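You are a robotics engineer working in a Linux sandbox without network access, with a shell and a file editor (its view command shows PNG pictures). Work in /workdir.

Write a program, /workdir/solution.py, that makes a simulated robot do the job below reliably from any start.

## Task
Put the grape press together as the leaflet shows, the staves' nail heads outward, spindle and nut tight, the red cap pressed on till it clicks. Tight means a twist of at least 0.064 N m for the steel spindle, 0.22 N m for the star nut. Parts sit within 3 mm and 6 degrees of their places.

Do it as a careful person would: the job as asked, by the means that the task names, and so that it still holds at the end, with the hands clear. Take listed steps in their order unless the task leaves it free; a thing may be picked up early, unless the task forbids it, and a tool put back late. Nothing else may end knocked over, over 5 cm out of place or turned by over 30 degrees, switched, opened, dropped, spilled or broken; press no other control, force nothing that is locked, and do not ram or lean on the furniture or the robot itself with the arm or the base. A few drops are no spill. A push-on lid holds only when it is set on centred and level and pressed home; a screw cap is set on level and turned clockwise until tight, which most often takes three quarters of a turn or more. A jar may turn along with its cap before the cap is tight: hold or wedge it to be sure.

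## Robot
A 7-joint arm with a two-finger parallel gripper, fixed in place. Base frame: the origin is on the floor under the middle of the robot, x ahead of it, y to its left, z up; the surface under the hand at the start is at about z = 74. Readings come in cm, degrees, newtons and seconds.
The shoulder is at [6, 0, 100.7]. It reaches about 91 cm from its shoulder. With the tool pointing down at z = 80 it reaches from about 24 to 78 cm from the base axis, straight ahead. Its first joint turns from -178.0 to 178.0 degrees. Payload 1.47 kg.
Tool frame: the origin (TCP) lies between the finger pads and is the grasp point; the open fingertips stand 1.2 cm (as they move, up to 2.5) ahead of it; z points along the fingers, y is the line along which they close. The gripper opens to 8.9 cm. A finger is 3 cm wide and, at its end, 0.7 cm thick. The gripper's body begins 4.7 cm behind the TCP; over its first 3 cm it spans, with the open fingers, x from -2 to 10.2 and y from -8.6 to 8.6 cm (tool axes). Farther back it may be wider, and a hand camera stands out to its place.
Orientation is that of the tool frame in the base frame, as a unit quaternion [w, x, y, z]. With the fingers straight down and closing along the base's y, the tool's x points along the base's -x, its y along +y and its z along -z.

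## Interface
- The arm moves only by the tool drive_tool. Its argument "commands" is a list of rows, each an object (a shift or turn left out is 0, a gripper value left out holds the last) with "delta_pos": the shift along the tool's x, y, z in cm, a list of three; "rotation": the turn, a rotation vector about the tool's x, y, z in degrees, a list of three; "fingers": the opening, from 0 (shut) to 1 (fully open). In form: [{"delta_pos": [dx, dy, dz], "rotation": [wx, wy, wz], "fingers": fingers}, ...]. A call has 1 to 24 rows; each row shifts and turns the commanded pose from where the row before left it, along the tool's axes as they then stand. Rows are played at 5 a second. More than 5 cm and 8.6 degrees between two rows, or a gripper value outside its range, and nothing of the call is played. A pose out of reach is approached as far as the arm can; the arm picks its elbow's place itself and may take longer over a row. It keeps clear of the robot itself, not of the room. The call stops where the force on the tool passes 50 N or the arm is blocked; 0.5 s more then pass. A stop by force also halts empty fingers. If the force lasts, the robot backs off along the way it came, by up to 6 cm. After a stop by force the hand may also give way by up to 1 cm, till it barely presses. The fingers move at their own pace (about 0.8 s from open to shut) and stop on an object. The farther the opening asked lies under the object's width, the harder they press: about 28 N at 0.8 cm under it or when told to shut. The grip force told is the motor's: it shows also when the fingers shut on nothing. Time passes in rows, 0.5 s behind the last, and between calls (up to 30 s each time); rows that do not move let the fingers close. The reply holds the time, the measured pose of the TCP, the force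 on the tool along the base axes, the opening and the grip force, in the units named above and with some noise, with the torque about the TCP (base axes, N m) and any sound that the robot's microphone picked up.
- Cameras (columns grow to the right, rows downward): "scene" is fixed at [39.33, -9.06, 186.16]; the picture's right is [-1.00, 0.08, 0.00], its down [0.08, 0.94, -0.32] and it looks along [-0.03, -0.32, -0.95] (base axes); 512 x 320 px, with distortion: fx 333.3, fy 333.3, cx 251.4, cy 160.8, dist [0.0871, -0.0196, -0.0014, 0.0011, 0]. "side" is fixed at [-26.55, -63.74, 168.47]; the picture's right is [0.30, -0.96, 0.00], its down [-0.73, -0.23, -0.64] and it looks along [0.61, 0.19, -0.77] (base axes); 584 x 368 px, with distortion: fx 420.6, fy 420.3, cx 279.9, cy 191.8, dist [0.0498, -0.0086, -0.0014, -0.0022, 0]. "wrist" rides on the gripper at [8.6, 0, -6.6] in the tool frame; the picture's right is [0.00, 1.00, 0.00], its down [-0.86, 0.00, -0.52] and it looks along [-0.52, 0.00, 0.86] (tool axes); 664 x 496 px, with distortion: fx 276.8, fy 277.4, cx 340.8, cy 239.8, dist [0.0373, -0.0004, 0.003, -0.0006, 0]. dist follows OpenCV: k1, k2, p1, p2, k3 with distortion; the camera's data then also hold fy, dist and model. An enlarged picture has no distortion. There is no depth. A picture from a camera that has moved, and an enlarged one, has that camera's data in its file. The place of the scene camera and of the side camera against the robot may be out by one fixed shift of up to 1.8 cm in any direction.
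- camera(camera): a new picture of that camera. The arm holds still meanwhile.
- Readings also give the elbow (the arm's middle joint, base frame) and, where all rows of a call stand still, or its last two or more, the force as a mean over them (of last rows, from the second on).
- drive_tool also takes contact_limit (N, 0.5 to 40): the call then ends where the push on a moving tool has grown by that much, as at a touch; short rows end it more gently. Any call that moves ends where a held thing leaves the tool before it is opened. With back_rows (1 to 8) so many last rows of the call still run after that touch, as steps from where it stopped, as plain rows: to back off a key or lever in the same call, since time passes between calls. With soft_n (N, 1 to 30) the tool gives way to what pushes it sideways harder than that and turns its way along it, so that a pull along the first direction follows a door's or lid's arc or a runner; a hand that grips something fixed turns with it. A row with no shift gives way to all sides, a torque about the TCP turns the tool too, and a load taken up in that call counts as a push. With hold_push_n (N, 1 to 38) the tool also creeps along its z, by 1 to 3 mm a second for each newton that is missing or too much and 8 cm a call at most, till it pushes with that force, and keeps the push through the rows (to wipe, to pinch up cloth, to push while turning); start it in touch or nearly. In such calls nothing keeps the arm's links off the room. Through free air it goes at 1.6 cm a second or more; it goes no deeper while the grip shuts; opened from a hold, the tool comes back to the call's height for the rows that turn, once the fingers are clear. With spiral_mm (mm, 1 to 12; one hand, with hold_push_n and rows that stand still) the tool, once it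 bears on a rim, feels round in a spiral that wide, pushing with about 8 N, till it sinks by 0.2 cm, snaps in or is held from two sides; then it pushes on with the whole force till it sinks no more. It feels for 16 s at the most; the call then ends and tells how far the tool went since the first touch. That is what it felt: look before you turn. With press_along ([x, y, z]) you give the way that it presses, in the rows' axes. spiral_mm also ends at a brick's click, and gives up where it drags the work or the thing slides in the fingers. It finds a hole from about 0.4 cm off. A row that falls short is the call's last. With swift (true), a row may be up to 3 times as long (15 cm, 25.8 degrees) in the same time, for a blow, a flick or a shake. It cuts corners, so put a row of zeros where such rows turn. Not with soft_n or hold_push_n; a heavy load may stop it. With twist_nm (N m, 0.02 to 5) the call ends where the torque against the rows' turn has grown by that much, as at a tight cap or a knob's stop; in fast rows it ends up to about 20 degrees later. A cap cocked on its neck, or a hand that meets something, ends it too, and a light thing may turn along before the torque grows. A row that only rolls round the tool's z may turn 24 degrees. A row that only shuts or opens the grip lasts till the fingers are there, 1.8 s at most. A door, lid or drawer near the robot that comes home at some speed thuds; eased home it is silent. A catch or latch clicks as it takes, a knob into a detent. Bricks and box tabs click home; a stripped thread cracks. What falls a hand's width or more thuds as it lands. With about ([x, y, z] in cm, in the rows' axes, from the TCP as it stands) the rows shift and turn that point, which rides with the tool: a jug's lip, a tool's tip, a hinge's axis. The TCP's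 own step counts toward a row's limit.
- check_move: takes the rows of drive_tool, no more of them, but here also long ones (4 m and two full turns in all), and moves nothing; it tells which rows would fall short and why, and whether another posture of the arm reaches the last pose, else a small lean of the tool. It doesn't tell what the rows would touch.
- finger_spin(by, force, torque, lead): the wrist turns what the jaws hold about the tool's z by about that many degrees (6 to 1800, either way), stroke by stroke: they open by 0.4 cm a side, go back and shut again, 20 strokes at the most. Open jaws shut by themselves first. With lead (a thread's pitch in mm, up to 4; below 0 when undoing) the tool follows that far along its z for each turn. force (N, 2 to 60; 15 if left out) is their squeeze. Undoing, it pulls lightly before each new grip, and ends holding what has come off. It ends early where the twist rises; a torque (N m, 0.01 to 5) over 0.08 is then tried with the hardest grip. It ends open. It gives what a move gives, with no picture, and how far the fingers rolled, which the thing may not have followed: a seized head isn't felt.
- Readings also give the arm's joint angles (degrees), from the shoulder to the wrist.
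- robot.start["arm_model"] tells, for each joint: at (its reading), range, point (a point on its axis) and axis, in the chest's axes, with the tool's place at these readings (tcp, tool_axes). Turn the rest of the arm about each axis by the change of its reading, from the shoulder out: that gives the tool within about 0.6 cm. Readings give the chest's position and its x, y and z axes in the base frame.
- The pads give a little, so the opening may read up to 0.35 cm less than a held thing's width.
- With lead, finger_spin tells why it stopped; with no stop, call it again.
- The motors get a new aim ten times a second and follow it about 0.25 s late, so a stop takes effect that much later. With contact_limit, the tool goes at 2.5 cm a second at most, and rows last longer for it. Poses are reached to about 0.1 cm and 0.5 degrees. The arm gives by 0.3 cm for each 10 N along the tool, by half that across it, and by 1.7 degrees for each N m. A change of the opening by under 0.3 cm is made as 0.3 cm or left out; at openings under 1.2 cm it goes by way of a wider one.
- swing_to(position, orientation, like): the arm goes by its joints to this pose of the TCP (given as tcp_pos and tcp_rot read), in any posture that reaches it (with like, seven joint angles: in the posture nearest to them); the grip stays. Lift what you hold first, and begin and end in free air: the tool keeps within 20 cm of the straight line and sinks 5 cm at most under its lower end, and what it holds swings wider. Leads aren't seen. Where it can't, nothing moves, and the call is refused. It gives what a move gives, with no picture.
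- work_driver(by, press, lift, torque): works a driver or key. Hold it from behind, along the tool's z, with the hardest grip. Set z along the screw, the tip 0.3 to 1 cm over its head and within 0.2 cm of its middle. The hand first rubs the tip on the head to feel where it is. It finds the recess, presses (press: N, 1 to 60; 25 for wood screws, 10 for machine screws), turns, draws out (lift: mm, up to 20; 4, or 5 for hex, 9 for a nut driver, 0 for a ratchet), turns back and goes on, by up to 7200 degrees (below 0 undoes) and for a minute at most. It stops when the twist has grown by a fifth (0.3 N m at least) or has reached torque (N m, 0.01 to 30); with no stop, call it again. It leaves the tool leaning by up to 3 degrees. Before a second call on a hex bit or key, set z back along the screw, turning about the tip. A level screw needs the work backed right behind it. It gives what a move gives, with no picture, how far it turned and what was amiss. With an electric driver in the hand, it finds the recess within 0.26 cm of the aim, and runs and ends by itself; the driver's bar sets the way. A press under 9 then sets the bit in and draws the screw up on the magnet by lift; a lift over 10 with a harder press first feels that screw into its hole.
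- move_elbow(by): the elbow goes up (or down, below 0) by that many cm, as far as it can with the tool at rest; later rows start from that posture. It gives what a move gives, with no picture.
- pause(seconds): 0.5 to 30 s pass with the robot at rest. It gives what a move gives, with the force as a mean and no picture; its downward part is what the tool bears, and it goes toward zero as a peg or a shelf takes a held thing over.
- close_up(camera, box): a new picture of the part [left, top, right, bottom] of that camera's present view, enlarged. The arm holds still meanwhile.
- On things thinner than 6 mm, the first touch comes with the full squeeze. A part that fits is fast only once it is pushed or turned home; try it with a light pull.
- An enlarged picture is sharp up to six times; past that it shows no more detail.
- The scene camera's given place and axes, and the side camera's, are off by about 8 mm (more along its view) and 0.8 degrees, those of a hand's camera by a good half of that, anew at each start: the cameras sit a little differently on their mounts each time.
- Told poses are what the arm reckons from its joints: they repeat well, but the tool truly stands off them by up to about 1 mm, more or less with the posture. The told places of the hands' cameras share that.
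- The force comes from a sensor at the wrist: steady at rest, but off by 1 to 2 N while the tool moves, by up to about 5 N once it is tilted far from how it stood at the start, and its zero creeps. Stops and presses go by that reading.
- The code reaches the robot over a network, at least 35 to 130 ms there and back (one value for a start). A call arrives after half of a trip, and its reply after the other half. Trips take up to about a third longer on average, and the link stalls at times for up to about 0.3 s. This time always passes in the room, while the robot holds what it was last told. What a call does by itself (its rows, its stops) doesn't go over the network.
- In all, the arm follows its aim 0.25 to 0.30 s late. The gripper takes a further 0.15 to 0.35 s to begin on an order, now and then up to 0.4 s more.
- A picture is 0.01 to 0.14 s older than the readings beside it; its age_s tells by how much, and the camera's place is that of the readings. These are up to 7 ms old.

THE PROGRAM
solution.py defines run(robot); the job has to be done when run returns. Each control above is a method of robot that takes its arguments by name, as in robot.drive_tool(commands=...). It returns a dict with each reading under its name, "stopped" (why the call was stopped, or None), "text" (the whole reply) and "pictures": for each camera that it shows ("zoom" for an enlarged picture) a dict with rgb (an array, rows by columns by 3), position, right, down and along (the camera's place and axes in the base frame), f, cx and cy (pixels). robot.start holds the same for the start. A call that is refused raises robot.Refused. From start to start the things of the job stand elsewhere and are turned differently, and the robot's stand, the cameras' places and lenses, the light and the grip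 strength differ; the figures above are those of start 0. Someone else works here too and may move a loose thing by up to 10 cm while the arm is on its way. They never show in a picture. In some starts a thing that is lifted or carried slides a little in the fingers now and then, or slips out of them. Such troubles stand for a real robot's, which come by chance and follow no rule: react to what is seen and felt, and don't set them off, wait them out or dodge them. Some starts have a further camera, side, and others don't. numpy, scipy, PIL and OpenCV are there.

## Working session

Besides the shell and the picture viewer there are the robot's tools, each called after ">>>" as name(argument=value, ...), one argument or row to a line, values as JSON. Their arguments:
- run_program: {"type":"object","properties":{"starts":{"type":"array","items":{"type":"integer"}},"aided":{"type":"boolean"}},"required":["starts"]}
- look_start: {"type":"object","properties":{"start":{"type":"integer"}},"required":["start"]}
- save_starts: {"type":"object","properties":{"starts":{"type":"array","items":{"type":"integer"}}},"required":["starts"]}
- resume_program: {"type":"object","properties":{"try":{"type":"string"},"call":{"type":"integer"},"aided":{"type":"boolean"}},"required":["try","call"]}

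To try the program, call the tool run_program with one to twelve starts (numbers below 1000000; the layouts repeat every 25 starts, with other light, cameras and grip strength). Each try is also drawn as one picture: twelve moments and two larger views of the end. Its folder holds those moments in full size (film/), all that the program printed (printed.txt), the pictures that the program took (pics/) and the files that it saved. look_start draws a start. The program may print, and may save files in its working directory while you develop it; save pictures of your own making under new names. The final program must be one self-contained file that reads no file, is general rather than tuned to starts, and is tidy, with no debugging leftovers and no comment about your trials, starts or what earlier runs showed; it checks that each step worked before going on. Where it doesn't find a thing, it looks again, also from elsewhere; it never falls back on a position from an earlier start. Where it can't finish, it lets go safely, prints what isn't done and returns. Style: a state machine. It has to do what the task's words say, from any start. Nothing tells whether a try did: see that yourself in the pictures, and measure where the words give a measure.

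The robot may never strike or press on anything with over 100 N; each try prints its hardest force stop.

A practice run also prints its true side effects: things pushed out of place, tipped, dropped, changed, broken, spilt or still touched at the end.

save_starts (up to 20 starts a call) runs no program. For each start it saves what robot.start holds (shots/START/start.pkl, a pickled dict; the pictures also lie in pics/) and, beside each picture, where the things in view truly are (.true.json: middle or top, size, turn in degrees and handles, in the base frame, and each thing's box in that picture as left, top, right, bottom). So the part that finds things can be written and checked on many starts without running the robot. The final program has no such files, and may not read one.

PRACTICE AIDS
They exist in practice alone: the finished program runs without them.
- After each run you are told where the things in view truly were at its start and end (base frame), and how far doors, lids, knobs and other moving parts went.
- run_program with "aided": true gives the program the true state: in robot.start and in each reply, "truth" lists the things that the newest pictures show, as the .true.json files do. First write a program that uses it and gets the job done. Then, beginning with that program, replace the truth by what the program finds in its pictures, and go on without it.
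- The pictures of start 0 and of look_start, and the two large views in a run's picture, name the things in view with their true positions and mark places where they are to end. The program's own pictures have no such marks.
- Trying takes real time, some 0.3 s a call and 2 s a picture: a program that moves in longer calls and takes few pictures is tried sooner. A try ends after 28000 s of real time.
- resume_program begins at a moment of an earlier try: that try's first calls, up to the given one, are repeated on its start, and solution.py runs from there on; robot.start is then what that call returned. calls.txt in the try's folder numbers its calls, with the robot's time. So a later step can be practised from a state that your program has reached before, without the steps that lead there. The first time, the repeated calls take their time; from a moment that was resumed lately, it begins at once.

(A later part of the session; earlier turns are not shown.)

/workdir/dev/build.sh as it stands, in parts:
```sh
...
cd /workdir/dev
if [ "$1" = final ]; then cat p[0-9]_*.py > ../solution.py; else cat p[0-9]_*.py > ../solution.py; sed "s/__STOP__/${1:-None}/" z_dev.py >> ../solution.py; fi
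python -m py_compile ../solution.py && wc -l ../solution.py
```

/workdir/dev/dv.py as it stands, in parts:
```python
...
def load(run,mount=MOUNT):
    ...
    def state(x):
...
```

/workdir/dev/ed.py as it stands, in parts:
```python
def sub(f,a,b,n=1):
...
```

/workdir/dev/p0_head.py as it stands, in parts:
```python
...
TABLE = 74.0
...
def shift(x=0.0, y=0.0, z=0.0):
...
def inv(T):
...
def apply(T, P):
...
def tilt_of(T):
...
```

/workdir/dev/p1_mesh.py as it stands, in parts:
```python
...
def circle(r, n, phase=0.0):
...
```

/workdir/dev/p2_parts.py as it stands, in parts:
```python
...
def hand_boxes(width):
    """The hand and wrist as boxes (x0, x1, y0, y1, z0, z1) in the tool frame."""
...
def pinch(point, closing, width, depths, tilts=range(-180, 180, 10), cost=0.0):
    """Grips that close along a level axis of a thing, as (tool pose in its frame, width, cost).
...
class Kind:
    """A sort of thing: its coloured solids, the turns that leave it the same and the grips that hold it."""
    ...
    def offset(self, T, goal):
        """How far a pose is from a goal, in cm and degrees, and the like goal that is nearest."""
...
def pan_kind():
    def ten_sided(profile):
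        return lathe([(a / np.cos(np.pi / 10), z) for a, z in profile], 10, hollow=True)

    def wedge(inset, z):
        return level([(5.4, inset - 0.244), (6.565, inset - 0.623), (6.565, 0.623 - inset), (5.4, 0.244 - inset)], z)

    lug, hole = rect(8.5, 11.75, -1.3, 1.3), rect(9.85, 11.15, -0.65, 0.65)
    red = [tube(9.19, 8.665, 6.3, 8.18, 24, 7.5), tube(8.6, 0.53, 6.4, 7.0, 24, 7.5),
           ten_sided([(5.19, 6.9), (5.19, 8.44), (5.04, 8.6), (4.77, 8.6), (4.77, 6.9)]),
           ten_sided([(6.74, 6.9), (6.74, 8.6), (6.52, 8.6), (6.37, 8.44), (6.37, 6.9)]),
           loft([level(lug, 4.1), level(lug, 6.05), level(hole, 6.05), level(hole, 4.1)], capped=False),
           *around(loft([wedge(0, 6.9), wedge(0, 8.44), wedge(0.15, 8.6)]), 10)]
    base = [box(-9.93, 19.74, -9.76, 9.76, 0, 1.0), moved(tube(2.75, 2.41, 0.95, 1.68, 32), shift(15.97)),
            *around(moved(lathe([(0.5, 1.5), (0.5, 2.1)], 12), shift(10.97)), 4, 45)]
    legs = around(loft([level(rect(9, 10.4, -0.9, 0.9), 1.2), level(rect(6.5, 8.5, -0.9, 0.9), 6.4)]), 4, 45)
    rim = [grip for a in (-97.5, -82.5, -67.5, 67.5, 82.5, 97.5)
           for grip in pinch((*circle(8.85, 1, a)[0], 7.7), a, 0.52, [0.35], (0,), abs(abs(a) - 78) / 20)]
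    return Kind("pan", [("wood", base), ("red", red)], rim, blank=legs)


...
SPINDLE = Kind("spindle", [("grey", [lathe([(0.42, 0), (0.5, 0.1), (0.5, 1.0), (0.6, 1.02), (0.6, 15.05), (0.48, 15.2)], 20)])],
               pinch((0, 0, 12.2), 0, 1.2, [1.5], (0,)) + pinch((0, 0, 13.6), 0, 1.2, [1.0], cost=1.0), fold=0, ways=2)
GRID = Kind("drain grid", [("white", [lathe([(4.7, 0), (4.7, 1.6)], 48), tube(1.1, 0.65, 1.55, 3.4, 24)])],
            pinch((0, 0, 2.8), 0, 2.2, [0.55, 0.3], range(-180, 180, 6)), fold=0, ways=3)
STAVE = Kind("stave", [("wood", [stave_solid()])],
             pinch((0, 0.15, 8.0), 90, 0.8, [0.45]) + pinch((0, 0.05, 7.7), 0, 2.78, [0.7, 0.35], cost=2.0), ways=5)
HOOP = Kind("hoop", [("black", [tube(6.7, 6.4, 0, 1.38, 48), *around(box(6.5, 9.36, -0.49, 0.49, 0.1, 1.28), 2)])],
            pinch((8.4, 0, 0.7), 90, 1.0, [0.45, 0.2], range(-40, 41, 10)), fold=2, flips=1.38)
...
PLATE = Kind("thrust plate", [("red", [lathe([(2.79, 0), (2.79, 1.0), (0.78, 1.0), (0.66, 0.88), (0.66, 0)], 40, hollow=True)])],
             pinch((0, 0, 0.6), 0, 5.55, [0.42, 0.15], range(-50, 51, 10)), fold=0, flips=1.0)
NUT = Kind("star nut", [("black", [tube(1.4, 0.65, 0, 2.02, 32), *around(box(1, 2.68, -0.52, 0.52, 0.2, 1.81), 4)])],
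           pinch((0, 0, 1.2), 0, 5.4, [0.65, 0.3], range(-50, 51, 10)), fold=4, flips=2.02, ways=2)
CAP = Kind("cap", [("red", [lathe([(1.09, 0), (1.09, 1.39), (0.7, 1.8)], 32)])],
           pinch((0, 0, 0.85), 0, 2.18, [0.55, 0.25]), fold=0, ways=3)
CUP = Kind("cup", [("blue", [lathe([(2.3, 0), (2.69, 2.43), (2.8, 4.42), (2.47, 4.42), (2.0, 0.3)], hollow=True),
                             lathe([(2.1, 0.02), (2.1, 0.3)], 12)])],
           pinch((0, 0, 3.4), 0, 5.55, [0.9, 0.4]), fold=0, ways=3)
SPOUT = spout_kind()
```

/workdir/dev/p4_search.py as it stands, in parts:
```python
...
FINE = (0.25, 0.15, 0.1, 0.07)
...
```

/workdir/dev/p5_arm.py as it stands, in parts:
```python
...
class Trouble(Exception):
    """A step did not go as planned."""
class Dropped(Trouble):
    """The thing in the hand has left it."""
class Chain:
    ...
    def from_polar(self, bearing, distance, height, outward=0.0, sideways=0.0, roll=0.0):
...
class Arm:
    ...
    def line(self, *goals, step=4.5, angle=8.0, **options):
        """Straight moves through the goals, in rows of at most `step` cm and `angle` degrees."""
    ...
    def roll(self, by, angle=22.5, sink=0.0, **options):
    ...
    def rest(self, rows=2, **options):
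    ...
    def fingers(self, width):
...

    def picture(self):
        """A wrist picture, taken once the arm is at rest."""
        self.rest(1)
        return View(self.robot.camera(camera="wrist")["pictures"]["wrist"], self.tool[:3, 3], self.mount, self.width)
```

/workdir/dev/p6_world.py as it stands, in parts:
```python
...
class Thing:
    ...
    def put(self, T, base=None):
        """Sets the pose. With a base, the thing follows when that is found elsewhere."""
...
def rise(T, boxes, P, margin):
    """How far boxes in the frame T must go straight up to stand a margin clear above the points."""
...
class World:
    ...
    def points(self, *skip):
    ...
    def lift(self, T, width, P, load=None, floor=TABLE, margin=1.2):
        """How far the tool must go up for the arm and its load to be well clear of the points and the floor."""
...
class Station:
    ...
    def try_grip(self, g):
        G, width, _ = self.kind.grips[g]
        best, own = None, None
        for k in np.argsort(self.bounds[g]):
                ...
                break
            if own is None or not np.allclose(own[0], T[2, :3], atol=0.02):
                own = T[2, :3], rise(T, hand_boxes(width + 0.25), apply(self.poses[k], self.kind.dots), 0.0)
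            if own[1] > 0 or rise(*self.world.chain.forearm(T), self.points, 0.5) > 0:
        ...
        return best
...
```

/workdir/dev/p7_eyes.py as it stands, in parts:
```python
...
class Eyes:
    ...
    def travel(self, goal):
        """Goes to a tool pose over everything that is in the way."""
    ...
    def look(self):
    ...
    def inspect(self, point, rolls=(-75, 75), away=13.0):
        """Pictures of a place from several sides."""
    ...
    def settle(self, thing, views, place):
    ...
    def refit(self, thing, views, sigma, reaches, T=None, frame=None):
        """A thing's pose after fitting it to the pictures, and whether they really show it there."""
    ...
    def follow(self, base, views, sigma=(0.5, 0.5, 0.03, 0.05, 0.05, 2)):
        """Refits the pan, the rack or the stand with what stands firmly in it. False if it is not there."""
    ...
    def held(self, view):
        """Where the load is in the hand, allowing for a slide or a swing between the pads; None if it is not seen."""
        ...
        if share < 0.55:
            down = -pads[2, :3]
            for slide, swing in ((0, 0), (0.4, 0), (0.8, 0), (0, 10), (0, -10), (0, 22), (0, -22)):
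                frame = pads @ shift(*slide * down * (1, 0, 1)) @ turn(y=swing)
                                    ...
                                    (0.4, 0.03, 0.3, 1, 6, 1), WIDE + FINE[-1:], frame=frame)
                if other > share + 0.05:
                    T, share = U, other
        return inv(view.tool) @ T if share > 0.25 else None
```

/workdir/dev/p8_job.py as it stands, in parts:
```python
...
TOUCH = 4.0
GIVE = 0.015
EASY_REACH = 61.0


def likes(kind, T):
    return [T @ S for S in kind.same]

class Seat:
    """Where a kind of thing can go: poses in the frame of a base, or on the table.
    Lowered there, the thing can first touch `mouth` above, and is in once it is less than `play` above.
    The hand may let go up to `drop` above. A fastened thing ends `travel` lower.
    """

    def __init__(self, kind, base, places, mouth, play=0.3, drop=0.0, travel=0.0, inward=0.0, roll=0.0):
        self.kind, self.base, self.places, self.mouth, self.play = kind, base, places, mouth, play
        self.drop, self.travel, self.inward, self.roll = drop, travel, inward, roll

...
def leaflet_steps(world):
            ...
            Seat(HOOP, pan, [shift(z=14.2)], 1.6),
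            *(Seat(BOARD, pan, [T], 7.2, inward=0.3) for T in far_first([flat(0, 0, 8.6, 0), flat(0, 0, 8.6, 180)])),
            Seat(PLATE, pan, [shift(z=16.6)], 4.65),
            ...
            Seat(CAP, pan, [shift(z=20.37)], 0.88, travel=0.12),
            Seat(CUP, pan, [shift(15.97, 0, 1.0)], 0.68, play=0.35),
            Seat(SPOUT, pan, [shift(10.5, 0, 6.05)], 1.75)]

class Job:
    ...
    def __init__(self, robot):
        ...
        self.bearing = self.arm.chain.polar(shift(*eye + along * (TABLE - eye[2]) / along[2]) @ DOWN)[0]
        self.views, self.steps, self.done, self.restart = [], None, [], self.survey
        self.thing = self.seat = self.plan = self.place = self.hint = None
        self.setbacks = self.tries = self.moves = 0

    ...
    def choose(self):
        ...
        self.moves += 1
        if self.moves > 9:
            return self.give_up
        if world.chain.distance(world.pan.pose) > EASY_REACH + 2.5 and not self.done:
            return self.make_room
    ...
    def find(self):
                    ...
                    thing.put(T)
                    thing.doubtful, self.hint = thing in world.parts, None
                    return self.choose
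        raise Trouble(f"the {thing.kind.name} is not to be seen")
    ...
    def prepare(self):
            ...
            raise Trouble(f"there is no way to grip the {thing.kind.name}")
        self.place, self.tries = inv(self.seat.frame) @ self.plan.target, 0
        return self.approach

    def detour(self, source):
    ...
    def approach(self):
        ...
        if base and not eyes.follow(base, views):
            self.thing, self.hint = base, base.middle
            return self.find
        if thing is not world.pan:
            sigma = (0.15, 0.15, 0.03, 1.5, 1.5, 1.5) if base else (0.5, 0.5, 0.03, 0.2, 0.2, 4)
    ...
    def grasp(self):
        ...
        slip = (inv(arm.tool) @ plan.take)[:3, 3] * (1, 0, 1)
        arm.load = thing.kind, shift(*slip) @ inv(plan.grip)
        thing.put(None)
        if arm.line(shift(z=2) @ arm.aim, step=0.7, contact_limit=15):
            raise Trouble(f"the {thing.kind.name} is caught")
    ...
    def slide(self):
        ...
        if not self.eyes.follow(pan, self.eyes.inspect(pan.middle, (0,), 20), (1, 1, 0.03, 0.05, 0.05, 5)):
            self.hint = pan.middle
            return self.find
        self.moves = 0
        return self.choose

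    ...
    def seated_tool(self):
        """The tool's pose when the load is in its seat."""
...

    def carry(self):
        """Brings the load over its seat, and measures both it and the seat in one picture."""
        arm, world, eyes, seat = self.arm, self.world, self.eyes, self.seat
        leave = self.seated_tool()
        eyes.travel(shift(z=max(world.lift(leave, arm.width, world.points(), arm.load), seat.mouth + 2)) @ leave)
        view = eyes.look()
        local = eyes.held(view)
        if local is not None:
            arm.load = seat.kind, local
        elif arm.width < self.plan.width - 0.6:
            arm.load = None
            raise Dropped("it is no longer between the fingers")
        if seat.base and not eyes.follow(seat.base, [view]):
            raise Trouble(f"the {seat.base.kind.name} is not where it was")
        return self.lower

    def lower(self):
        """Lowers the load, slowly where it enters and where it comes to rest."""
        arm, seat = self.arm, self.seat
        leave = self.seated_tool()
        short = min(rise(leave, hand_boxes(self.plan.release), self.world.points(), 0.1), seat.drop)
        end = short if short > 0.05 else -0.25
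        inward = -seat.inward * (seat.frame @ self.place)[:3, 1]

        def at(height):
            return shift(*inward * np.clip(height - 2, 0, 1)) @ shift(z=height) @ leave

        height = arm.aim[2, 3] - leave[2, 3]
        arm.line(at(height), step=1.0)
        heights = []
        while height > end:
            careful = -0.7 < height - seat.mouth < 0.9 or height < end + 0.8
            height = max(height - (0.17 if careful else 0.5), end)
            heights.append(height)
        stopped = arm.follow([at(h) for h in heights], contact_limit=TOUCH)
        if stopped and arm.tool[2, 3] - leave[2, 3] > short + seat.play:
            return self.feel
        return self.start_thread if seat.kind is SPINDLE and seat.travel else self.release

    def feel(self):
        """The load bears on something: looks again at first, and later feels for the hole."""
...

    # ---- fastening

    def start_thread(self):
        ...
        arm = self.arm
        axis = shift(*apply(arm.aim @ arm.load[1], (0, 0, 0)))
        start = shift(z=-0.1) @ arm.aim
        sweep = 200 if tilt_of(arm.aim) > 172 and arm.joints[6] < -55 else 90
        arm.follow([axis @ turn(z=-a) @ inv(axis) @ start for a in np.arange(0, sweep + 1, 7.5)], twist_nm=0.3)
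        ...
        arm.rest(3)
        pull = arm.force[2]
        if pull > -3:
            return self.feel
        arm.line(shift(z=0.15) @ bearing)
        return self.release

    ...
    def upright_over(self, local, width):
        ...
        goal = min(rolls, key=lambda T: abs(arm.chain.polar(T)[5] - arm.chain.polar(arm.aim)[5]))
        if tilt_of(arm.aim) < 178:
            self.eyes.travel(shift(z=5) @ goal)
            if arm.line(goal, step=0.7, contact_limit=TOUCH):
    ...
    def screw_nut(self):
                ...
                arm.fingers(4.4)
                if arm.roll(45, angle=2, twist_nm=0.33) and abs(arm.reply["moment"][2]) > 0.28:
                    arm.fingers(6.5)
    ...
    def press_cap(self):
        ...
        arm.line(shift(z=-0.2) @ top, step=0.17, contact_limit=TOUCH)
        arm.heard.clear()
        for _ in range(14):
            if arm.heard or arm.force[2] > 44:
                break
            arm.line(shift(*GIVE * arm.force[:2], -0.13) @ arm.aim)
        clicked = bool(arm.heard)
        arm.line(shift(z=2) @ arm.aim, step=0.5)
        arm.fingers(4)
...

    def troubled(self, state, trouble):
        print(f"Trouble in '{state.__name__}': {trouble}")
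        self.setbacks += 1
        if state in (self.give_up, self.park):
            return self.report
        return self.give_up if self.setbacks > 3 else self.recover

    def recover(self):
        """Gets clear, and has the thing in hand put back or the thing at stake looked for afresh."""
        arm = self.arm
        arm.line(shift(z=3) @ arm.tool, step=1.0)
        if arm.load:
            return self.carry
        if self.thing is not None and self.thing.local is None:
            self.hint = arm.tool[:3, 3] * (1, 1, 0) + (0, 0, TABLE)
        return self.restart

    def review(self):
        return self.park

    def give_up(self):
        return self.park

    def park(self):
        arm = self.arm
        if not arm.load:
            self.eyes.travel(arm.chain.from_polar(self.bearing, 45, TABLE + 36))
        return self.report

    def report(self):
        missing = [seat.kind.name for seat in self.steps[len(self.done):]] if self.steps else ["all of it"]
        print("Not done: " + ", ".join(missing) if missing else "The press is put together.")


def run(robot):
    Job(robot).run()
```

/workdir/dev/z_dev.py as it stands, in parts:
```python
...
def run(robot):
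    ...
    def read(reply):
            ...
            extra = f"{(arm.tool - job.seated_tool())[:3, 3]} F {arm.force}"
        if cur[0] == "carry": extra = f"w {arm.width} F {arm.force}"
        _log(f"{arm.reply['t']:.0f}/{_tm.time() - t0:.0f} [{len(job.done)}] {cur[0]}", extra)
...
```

View /workdir/tmp/m.png

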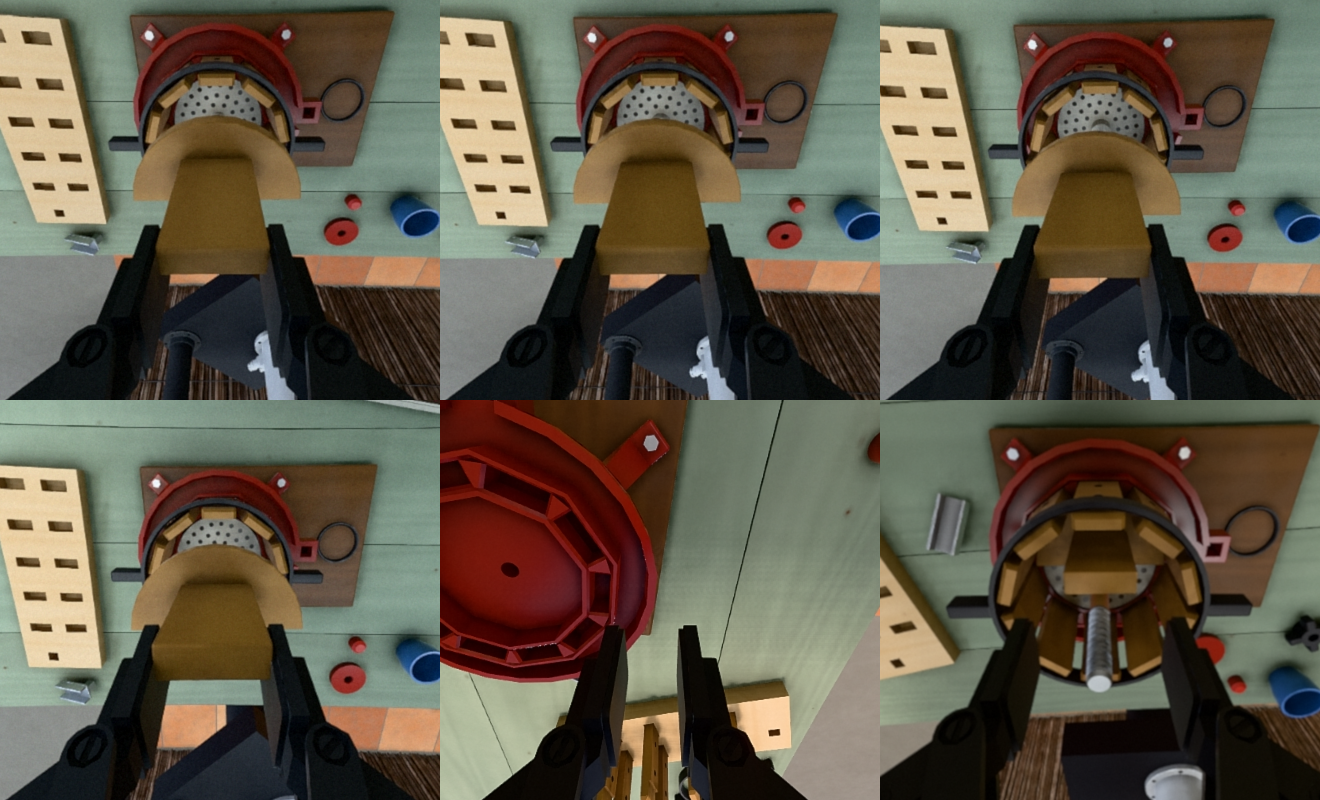

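```bash
cd /workdir; grep -h "pic" runs/022_start4/log.txt | awk '{$1="";print}' | sed -n '9,50p' | cut -c1-100; sed -n '30,50p' runs/022_start4/calls.txt | cut -c1-260
```

```text
 9 err [-0.03 0.08 -0.12] q [-19 0 -17 121 0 59 -6]
 10 err [0.04 0.12 0. ] q [ 4 12 10 103 -2 65 -82]
 11 err [ 0. -0.02 0.01] q [ 5 12 8 99 -2 70 -23]
 12 err [-0.05 0.01 0.07] q [ -2 26 -20 124 -10 -4 23]
 13 err [-0.02 -0.03 0.04] q [ 8 -13 4 137 9 20 -11]
 14 err [ 0.1 0. -0.06] q [ 9 -13 3 137 9 20 -12]
 15 err [0.15 0.01 0.06] q [ 10 -13 2 137 10 20 -12]
 16 err [ 0.01 0.01 -0.03] q [ 20 1 -2 143 42 -2 -40]
 17 err [-0.06 -0.02 0.04] q [ 24 20 19 102 -7 60 -55]
 18 err [ 0.08 0.06 -0.19] q [ 23 24 -15 89 7 68 100]
 19 err [ 0.07 0.02 -0.17] q [ 23 23 -15 87 6 71 101]
 20 err [-0.1 -0.03 -0.03] q [ 26 25 23 94 -11 62 -49]
 21 err [0.05 0.05 0.05] q [21 22 -8 81 3 77 70]
 22 err [0.09 0. 0.06] q [21 23 -8 87 3 70 70]
 23 err [ 0.04 -0.07 -0.01] q [ 42 27 -4 89 2 64 116]
 24 err [0.1 0.04 0.13] q [ 4 18 5 86 -2 76 -41]
 25 err [ 0.03 -0. 0.02] q [ 4 18 5 87 -1 74 -42]
 26 err [-0. -0.07 0.03] q [ 3 18 5 93 -1 68 -42]
 27 err [-0.12 -0.09 -0.03] q [ 28 34 21 81 -12 68 -51]
 28 err [-0.03 -0.01 0.13] q [19 17 -2 88 1 75 38]
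 29 err [0.01 0.01 0.12] q [19 17 -2 94 0 67 39]
 30 err [-0.05 -0.02 0.1 ] q [ 40 37 -5 73 3 70 114]
 31 err [-0.01 -0. 0.13] q [ 7 11 -1 95 0 73 -8]
 32 err [-0. -0.09 0.12] q [ 7 12 -1 101 0 67 -8]
 33 err [-0.06 -0.15 0.11] q [ 29 45 19 62 -14 75 -54]
 34 err [-0.06 -0.07 0.13] q [15 10 4 97 -1 73 4]
 35 err [-0.1 -0.11 0.13] q [ 15 12 4 102 0 67 4]
 36 err [-0.15 -0.07 0.08] q [ 38 51 -8 50 6 79 111]
 37 err [-0.1 -0.06 0.23] q [ 15 5 -8 104 1 72 28]
 38 err [-0.13 -0.14 0.2 ] q [ 15 6 -8 109 0 66 28]
 39 err [-0.19 -0.16 0.15] q [ 26 51 17 53 -5 73 -63]
 40 err [-0.15 -0.19 0.26] q [ 6 -4 8 115 7 60 -39]
 41 err [-0.12 -0.2 0.27] q [ 6 -2 8 120 8 54 -40]
 42 err [-0.24 -0.17 0.21] q [22 52 0 55 31 70 92]
 43 err [-0.16 -0.18 0.28] q [ 1 13 -4 94 25 91 51]
 44 err [-0.09 -0.14 0.21] q [ 1 16 -4 99 26 86 48]
 45 err [-0.17 -0.17 0.15] q [ 10 56 26 58 20 60 -85]
 46 err [-0.14 -0.14 0.29] q [ -26 -3 21 119 44 71 -108]
 47 err [-0.2 -0.12 0.26] q [ -24 0 21 123 44 64 -112]
 48 err [-0.17 -0.09 0.27] q [ -5 1 44 140 -2 39 -53]
 49 err [-0.23 -0.14 0.29] q [ -5 1 44 141 -1 39 -54]
 50 err [-0.19 -0.13 0.27] q [ 10 -22 14 137 6 64 -83]
30 77.3 s drive_tool
31 78.2 s drive_tool
32 78.3 s camera
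33 79.3 s drive_tool
34 82.2 s drive_tool
35 83.7 s drive_tool
36 85.2 s drive_tool
37 90.8 s drive_tool
38 93.1 s drive_tool
39 94.0 s drive_tool
40 94.1 s camera
41 95.1 s drive_tool
42 97.4 s drive_tool
43 102.9 s drive_tool
44 104.2 s drive_tool
45 105.6 s drive_tool
46 106.9 s drive_tool
47 107.7 s drive_tool
48 109.4 s drive_tool
49 110.7 s drive_tool
50 112.9 s drive_tool
```

```bash
cd /workdir/dev; cp -r /workdir/dev /workdir/dev_bak1; cat > e9.py <<'E'
from ed import sub
# arm: re-base the aim
sub('p5_arm.py','''    def picture(self):
        """A wrist picture, taken once the arm is at rest."""
        self.rest(1)
''','''    def settle(self):
        """Lets the arm come to rest in free air, and counts further moves from where it really is."""
        self.rest(1)
        self.aim = self.tool

    def picture(self):
        self.settle()
''')
# pan grip
sub('p2_parts.py','''    rim = [grip for a in (-97.5, -82.5, -67.5, 67.5, 82.5, 97.5)
           for grip in pinch((*circle(8.85, 1, a)[0], 7.7), a, 0.52, [0.35], (0,), abs(abs(a) - 78) / 20)]
    return Kind("pan", [("wood", base), ("red", red)], rim, blank=legs)''','''    grips = [grip for a in (-90, -54, 54, 90)
             for grip in pinch((*circle(5.755, 1, a)[0], 8.1), a, 1.97, [0.4], (0,), abs(a) / 100)[::3]]
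    return Kind("pan", [("wood", base), ("red", red)], grips, blank=legs)''')
sub('p6_world.py','''own = T[2, :3], rise(T, hand_boxes(width + 0.25), apply(self.poses[k], self.kind.dots), 0.0)''',
'''hands = np.vstack([hand_boxes(width + 0.25), hand_boxes(width + 1.2)])
                own = T[2, :3], rise(T, hands, apply(self.poses[k], self.kind.dots), 0.0)''')
# in-hand
sub('p7_eyes.py','''                if other > share + 0.05:
                    T, share = U, other
''','''                merit = other - 0.12 - 0.05 * slide - 0.002 * abs(swing)
                if merit > best:
                    T, share, best = U, other, merit
''')
sub('p7_eyes.py','''            down = -pads[2, :3]
''','''            down, best = -pads[2, :3], share
''')
E
python e9.py; python - <<'E'
import re
s=open('/workdir/dev/p8_job.py').read()
a=s.index('    def carry(self):'); b=s.index('    # ---- fastening')
new='''    def carry(self):
        """Brings the load over its seat, and measures both it and the seat in one picture."""
        arm, world, eyes, seat = self.arm, self.world, self.eyes, self.seat
        leave = self.seated_tool()
        eyes.travel(shift(z=max(world.lift(leave, arm.width, world.points(), arm.load), seat.mouth + 2)) @ leave)
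        view = eyes.look()
        if arm.width < self.plan.width - 0.6:
            arm.load = None
            raise Dropped("it is no longer between the fingers")
        local = eyes.held(view)
        if local is not None:
            arm.load = seat.kind, local
        if seat.base and not eyes.follow(seat.base, [view]):
            self.lost = seat.base
            raise Trouble(f"the {seat.base.kind.name} is not where it was")
        self.free_force = arm.force
        self.aside = (seat.frame @ self.place)[:2, :2] @ PROBES[self.tries] * (seat.base is not None)
        return self.lower

    def lower(self):
        """Lowers the load, slowly where it enters and where it comes to rest, and gives way to what guides it."""
        arm, seat = self.arm, self.seat
        leave = self.seated_tool()
        short = min(rise(leave, hand_boxes(self.plan.release), self.world.points(), 0.1), seat.drop)
        end = short if short > 0.05 else -0.25
        outward = (seat.frame @ self.place)[:2, 1]

        def at(height):
            return shift(*self.aside + outward * np.interp(height, (2.6, 5.5), seat.swerve), height) @ leave

        heights = [arm.aim[2, 3] - leave[2, 3]]
        while heights[-1] > end:
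            careful = -0.7 < heights[-1] - seat.mouth < 0.9 or heights[-1] < end + 0.8
            heights.append(max(heights[-1] - (0.17 if careful else 0.5), end))
        arm.line(at(heights[0]), step=1.0)
        stopped = arm.follow([at(height) for height in heights[1:]], contact_limit=TOUCH)
        reached = arm.tool[2, 3] - leave[2, 3]
        if not stopped or reached < short + seat.play:
            return self.start_thread if seat.kind is SPINDLE and seat.travel else self.release
        if reached < min(heights[0], seat.mouth) - 0.15:
            self.aside += (arm.tool - at(reached))[:2, 3] + GIVE * (arm.force - self.free_force)[:2]
            return self.lower
        return self.feel

    def feel(self):
        """The load bears on something: feels for the hole with a stubby thing, or looks again and tries a little aside."""
        arm, seat = self.arm, self.seat
        leave = self.seated_tool()
        self.tries += 1
        if self.tries == len(PROBES):
            raise Trouble(f"the {seat.kind.name} does not go in")
        if seat.kind in STUBBY and seat.base and self.tries % 2 and arm.tool[2, 3] - leave[2, 3] < seat.mouth + 0.5:
            arm.rest(3, hold_push_n=8, spiral_mm=4, press_along=(-arm.aim[2, :3]).tolist())
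            if arm.tool[2, 3] - leave[2, 3] < seat.mouth - 0.3:
                self.aside = (arm.tool - leave)[:2, 3]
                return self.lower
        arm.line(shift(z=1) @ arm.aim, step=0.5)
        return self.carry

    def release(self):
        arm, seat = self.arm, self.seat
        arm.load = None
        self.thing.put(seat.frame @ self.place, seat.base)
        arm.fingers(self.plan.release)
        if seat.travel:
            return {SPINDLE: self.screw_spindle, NUT: self.screw_nut, CAP: self.press_cap}[seat.kind]
        return self.check

    def check(self):
        """Backs off and sees whether the thing sits in its seat."""
        arm, world, eyes, thing, seat = self.arm, self.world, self.eyes, self.thing, self.seat
        thing.put(shift(z=-seat.travel) @ seat.frame @ self.place, seat.base)
        arm.line(shift(z=max(world.lift(arm.aim, arm.width, world.points()), 5)) @ arm.aim, step=1.5)
        if seat not in self.steps:
            return self.choose
        if not self.sits(thing, [eyes.look()]) and not self.sits(thing, eyes.inspect(thing.middle)):
            thing.doubtful = True
            raise Trouble(f"the {thing.kind.name} does not sit in its place")
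        self.done.append(thing)
        self.setbacks = self.moves = 0
        return self.choose

    def sits(self, thing, views):
        """Whether the pictures show a thing where it is taken to be."""
        if thing.base and not self.eyes.follow(thing.base, views):
            return False
        T, share = self.eyes.refit(thing, views, (0.08, 0.08, 0.4, 2, 2, 2), (0.5, 0.35) + FINE, frame=thing.pose)
        gap, angle, _ = thing.kind.offset(T, thing.pose)
        return share > 0.35 and gap < 0.3 and angle < 5

'''
s=s[:a]+new+s[b:]
a=s.index('    def troubled(self'); b=s.index('    def park(self')
new='''    def troubled(self, state, trouble):
        print(f"Trouble in '{state.__name__}': {trouble}")
        self.setbacks += 1
        if state in (self.let_go, self.park):
            return self.park if state == self.let_go else self.report
        if self.setbacks > PATIENCE + 2:
            return self.let_go
        return self.trace_drop if isinstance(trouble, Dropped) else self.recover

    def recover(self):
        """Gets clear, and has a thing in the hand put back where it came from."""
        arm = self.arm
        arm.line(shift(z=3) @ arm.tool, step=1.0)
        if arm.load:
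            self.seat, self.place, self.tries = self.origin, self.origin.places[0], 0
            self.plan.release = self.plan.opening
            return self.carry
        return self.let_go if self.setbacks > PATIENCE else self.restart

    def trace_drop(self):
        """A thing has left the hand: sees whether it fell into its seat or back into its old place."""
        arm, thing = self.arm, self.thing
        self.hint = arm.tool[:3, 3] * (1, 1, 0) + (0, 0, TABLE)
        arm.line(shift(z=3) @ arm.tool, step=1.0)
        arm.fingers(self.plan.opening)
        for seat, place in ((self.seat, self.place), (self.origin, self.origin.places[0])):
            thing.put(seat.frame @ place, seat.base)
            if np.linalg.norm((thing.middle - self.hint)[:2]) < 9 and self.sits(thing, self.eyes.inspect(thing.middle)):
                return self.release if seat is self.seat else self.choose
        thing.put(None)
        return self.choose

    def review(self):
        """A last look at the parts that show on the finished press."""
        views = self.eyes.inspect(apply(self.world.pan.pose, (5, 0, 12)), (-80, 0, 80), 18)
        self.amiss = [thing for thing in self.done if thing.kind in (STAVE, HOOP, CAP, CUP, SPOUT) and not self.sits(thing, views)]
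        return self.park

    def let_go(self):
        """Gives up. A thing in the hand is first lowered till it stands on what is under it."""
        arm = self.arm
        if arm.load:
            depth = apply(arm.tool @ arm.load[1], arm.load[0].dots)[:, 2].min() - TABLE + 0.3
            arm.line(shift(z=-depth) @ arm.aim, step=0.4, contact_limit=TOUCH)
            arm.load = None
            arm.fingers(arm.width + 1.2)
            arm.line(shift(z=8) @ arm.aim, step=1.0)
        return self.park

'''
s=s[:a]+new+s[b:]
open('/workdir/dev/p8_job.py','w').write(s)
E
cat > e10.py <<'E'
from ed import sub
f='p8_job.py'
sub(f,'''EASY_REACH = 61.0
''','''EASY_REACH = 61.0
PATIENCE = 5
PROBES = np.array([(0, 0), (0, 0), (0.14, 0), (-0.14, 0), (0, 0.14), (0, -0.14), (0.25, 0.1), (-0.25, 0.1)])
STUBBY = (GRID, PLATE, NUT, CAP, SPOUT)
''')
sub(f,'''    The hand may let go up to `drop` above. A fastened thing ends `travel` lower.
''','''    The hand may let go up to `drop` above. A fastened thing ends `travel` lower. `swerve` is how far
    the thing keeps along its own y, low down and high up, to pass what is in its way.
''')
sub(f,'travel=0.0, inward=0.0, roll=0.0)','travel=0.0, swerve=(0, 0), roll=0.0)')
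sub(f,'self.drop, self.travel, self.inward, self.roll = drop, travel, inward, roll','self.drop, self.travel, self.swerve, self.roll = drop, travel, swerve, roll')
sub(f,'7.2, inward=0.3)','7.2, swerve=(0.12, -0.3))')
sub(f,'shift(15.97, 0, 1.0)], 0.68, play=0.35)','shift(15.97, 0, 1.08)], 0.6)')
sub(f,'shift(10.5, 0, 6.05)], 1.75)','shift(10.5, 0, 6.15)], 1.65)')
sub(f,'''        self.views, self.steps, self.done, self.restart = [], None, [], self.survey
        self.thing = self.seat = self.plan = self.place = self.hint = None
''','''        self.views, self.steps, self.done, self.amiss, self.restart = [], None, [], [], self.survey
        self.thing = self.seat = self.origin = self.plan = self.place = self.hint = self.lost = None
        self.aside, self.free_force = np.zeros(2), np.zeros(3)
''')
sub(f,'''        if self.moves > 9:
            return self.give_up
''','''        if self.moves > 4 * PATIENCE or self.setbacks > PATIENCE:
            return self.let_go
        if self.lost:
            self.thing, self.hint = self.lost, self.lost.middle
            return self.find
''')
sub(f,'''                    thing.doubtful, self.hint = thing in world.parts, None
''','''                    thing.doubtful, self.hint, self.lost = thing in world.parts, None, None
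''')
sub(f,'''        self.place, self.tries = inv(self.seat.frame) @ self.plan.target, 0
''','''        self.place, self.tries = inv(self.seat.frame) @ self.plan.target, 0
        self.arm.heard.clear()
''')
sub(f,'''            self.thing, self.hint = base, base.middle
            return self.find
''','''            self.lost = base
            return self.choose
''')
sub(f,'''        arm.load = thing.kind, shift(*slip) @ inv(plan.grip)
''','''        arm.load = thing.kind, shift(*slip) @ inv(plan.grip)
        self.origin = Seat(thing.kind, thing.base, [inv(thing.base.pose) @ plan.source if thing.base else plan.source], 1.25)
''')
sub(f,'''            self.hint = pan.middle
            return self.find
        self.moves = 0
''','''            self.lost = pan
        self.moves = 0
''')
sub(f,'''        axis = shift(*apply(arm.aim @ arm.load[1], (0, 0, 0)))
        start = shift(z=-0.1) @ arm.aim
''','''        axis = shift(*apply(arm.tool @ arm.load[1], (0, 0, 0)))
        start = shift(z=-0.1) @ arm.aim
''')
sub(f,'''        pull = arm.force[2]
        if pull > -3:
            return self.feel
        arm.line(shift(z=0.15) @ bearing)
''','''        if (arm.force - self.free_force)[2] > -3:
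            return self.feel
        arm.line(bearing)
''')
sub(f,'''        if tilt_of(arm.aim) < 178:
''','''        if tilt_of(arm.aim) < 178 or np.linalg.norm((goal - arm.aim)[:3, 3]) > 1.5:
''')
sub(f,'''arm.roll(45, angle=2, twist_nm=0.33) and abs(arm.reply["moment"][2]) > 0.28:''','''arm.roll(45, angle=2, twist_nm=0.38) and abs(arm.reply["moment"][2]) > 0.24:''')
sub(f,'''        arm.heard.clear()
        for _ in range(14):
            if arm.heard or arm.force[2] > 44:
                break
            arm.line(shift(*GIVE * arm.force[:2], -0.13) @ arm.aim)
        clicked = bool(arm.heard)
''','''        for _ in range(18):
            clicked = any("snap" in sound or "click" in sound for sound in arm.heard)
            if clicked or arm.force[2] > 46:
                break
            arm.line(shift(*GIVE * arm.force[:2], -0.12) @ arm.aim)
''')
sub(f,'''        if not arm.load:
            self.eyes.travel(arm.chain.from_polar(self.bearing, 45, TABLE + 36))
''','''        self.eyes.travel(arm.chain.from_polar(self.bearing, 45, TABLE + 36))
''')
sub(f,'''        print("Not done: "''','''        missing += [f"{thing.kind.name} (not seen in its place at the end)" for thing in self.amiss]
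        print("Not done: "''')
sub('z_dev.py','''        if cur[0] == "carry":''','''        if cur[0] == "lower": extra = f"{job.aside}" if job.aside.any() else ""
        if cur[0] == "carry":''')
E
python e10.py; ./build.sh; python t13.py q 1 2>&1 | tail -12
```

```text
1886 ../solution.py
1 69.5 SLIDE 8.8 spin grid(36,3|36,-4) stav stav stav stav stav stav stav stav(2,10|7,7) stav>(20,-2|20,-2) stav stav>(20,-3|20,-2) stav hoop boar boar>(38,13|40,6) boar plat nut cap cup spou>(7,-2|6,4) spou(-11,-7|1,-10)
```

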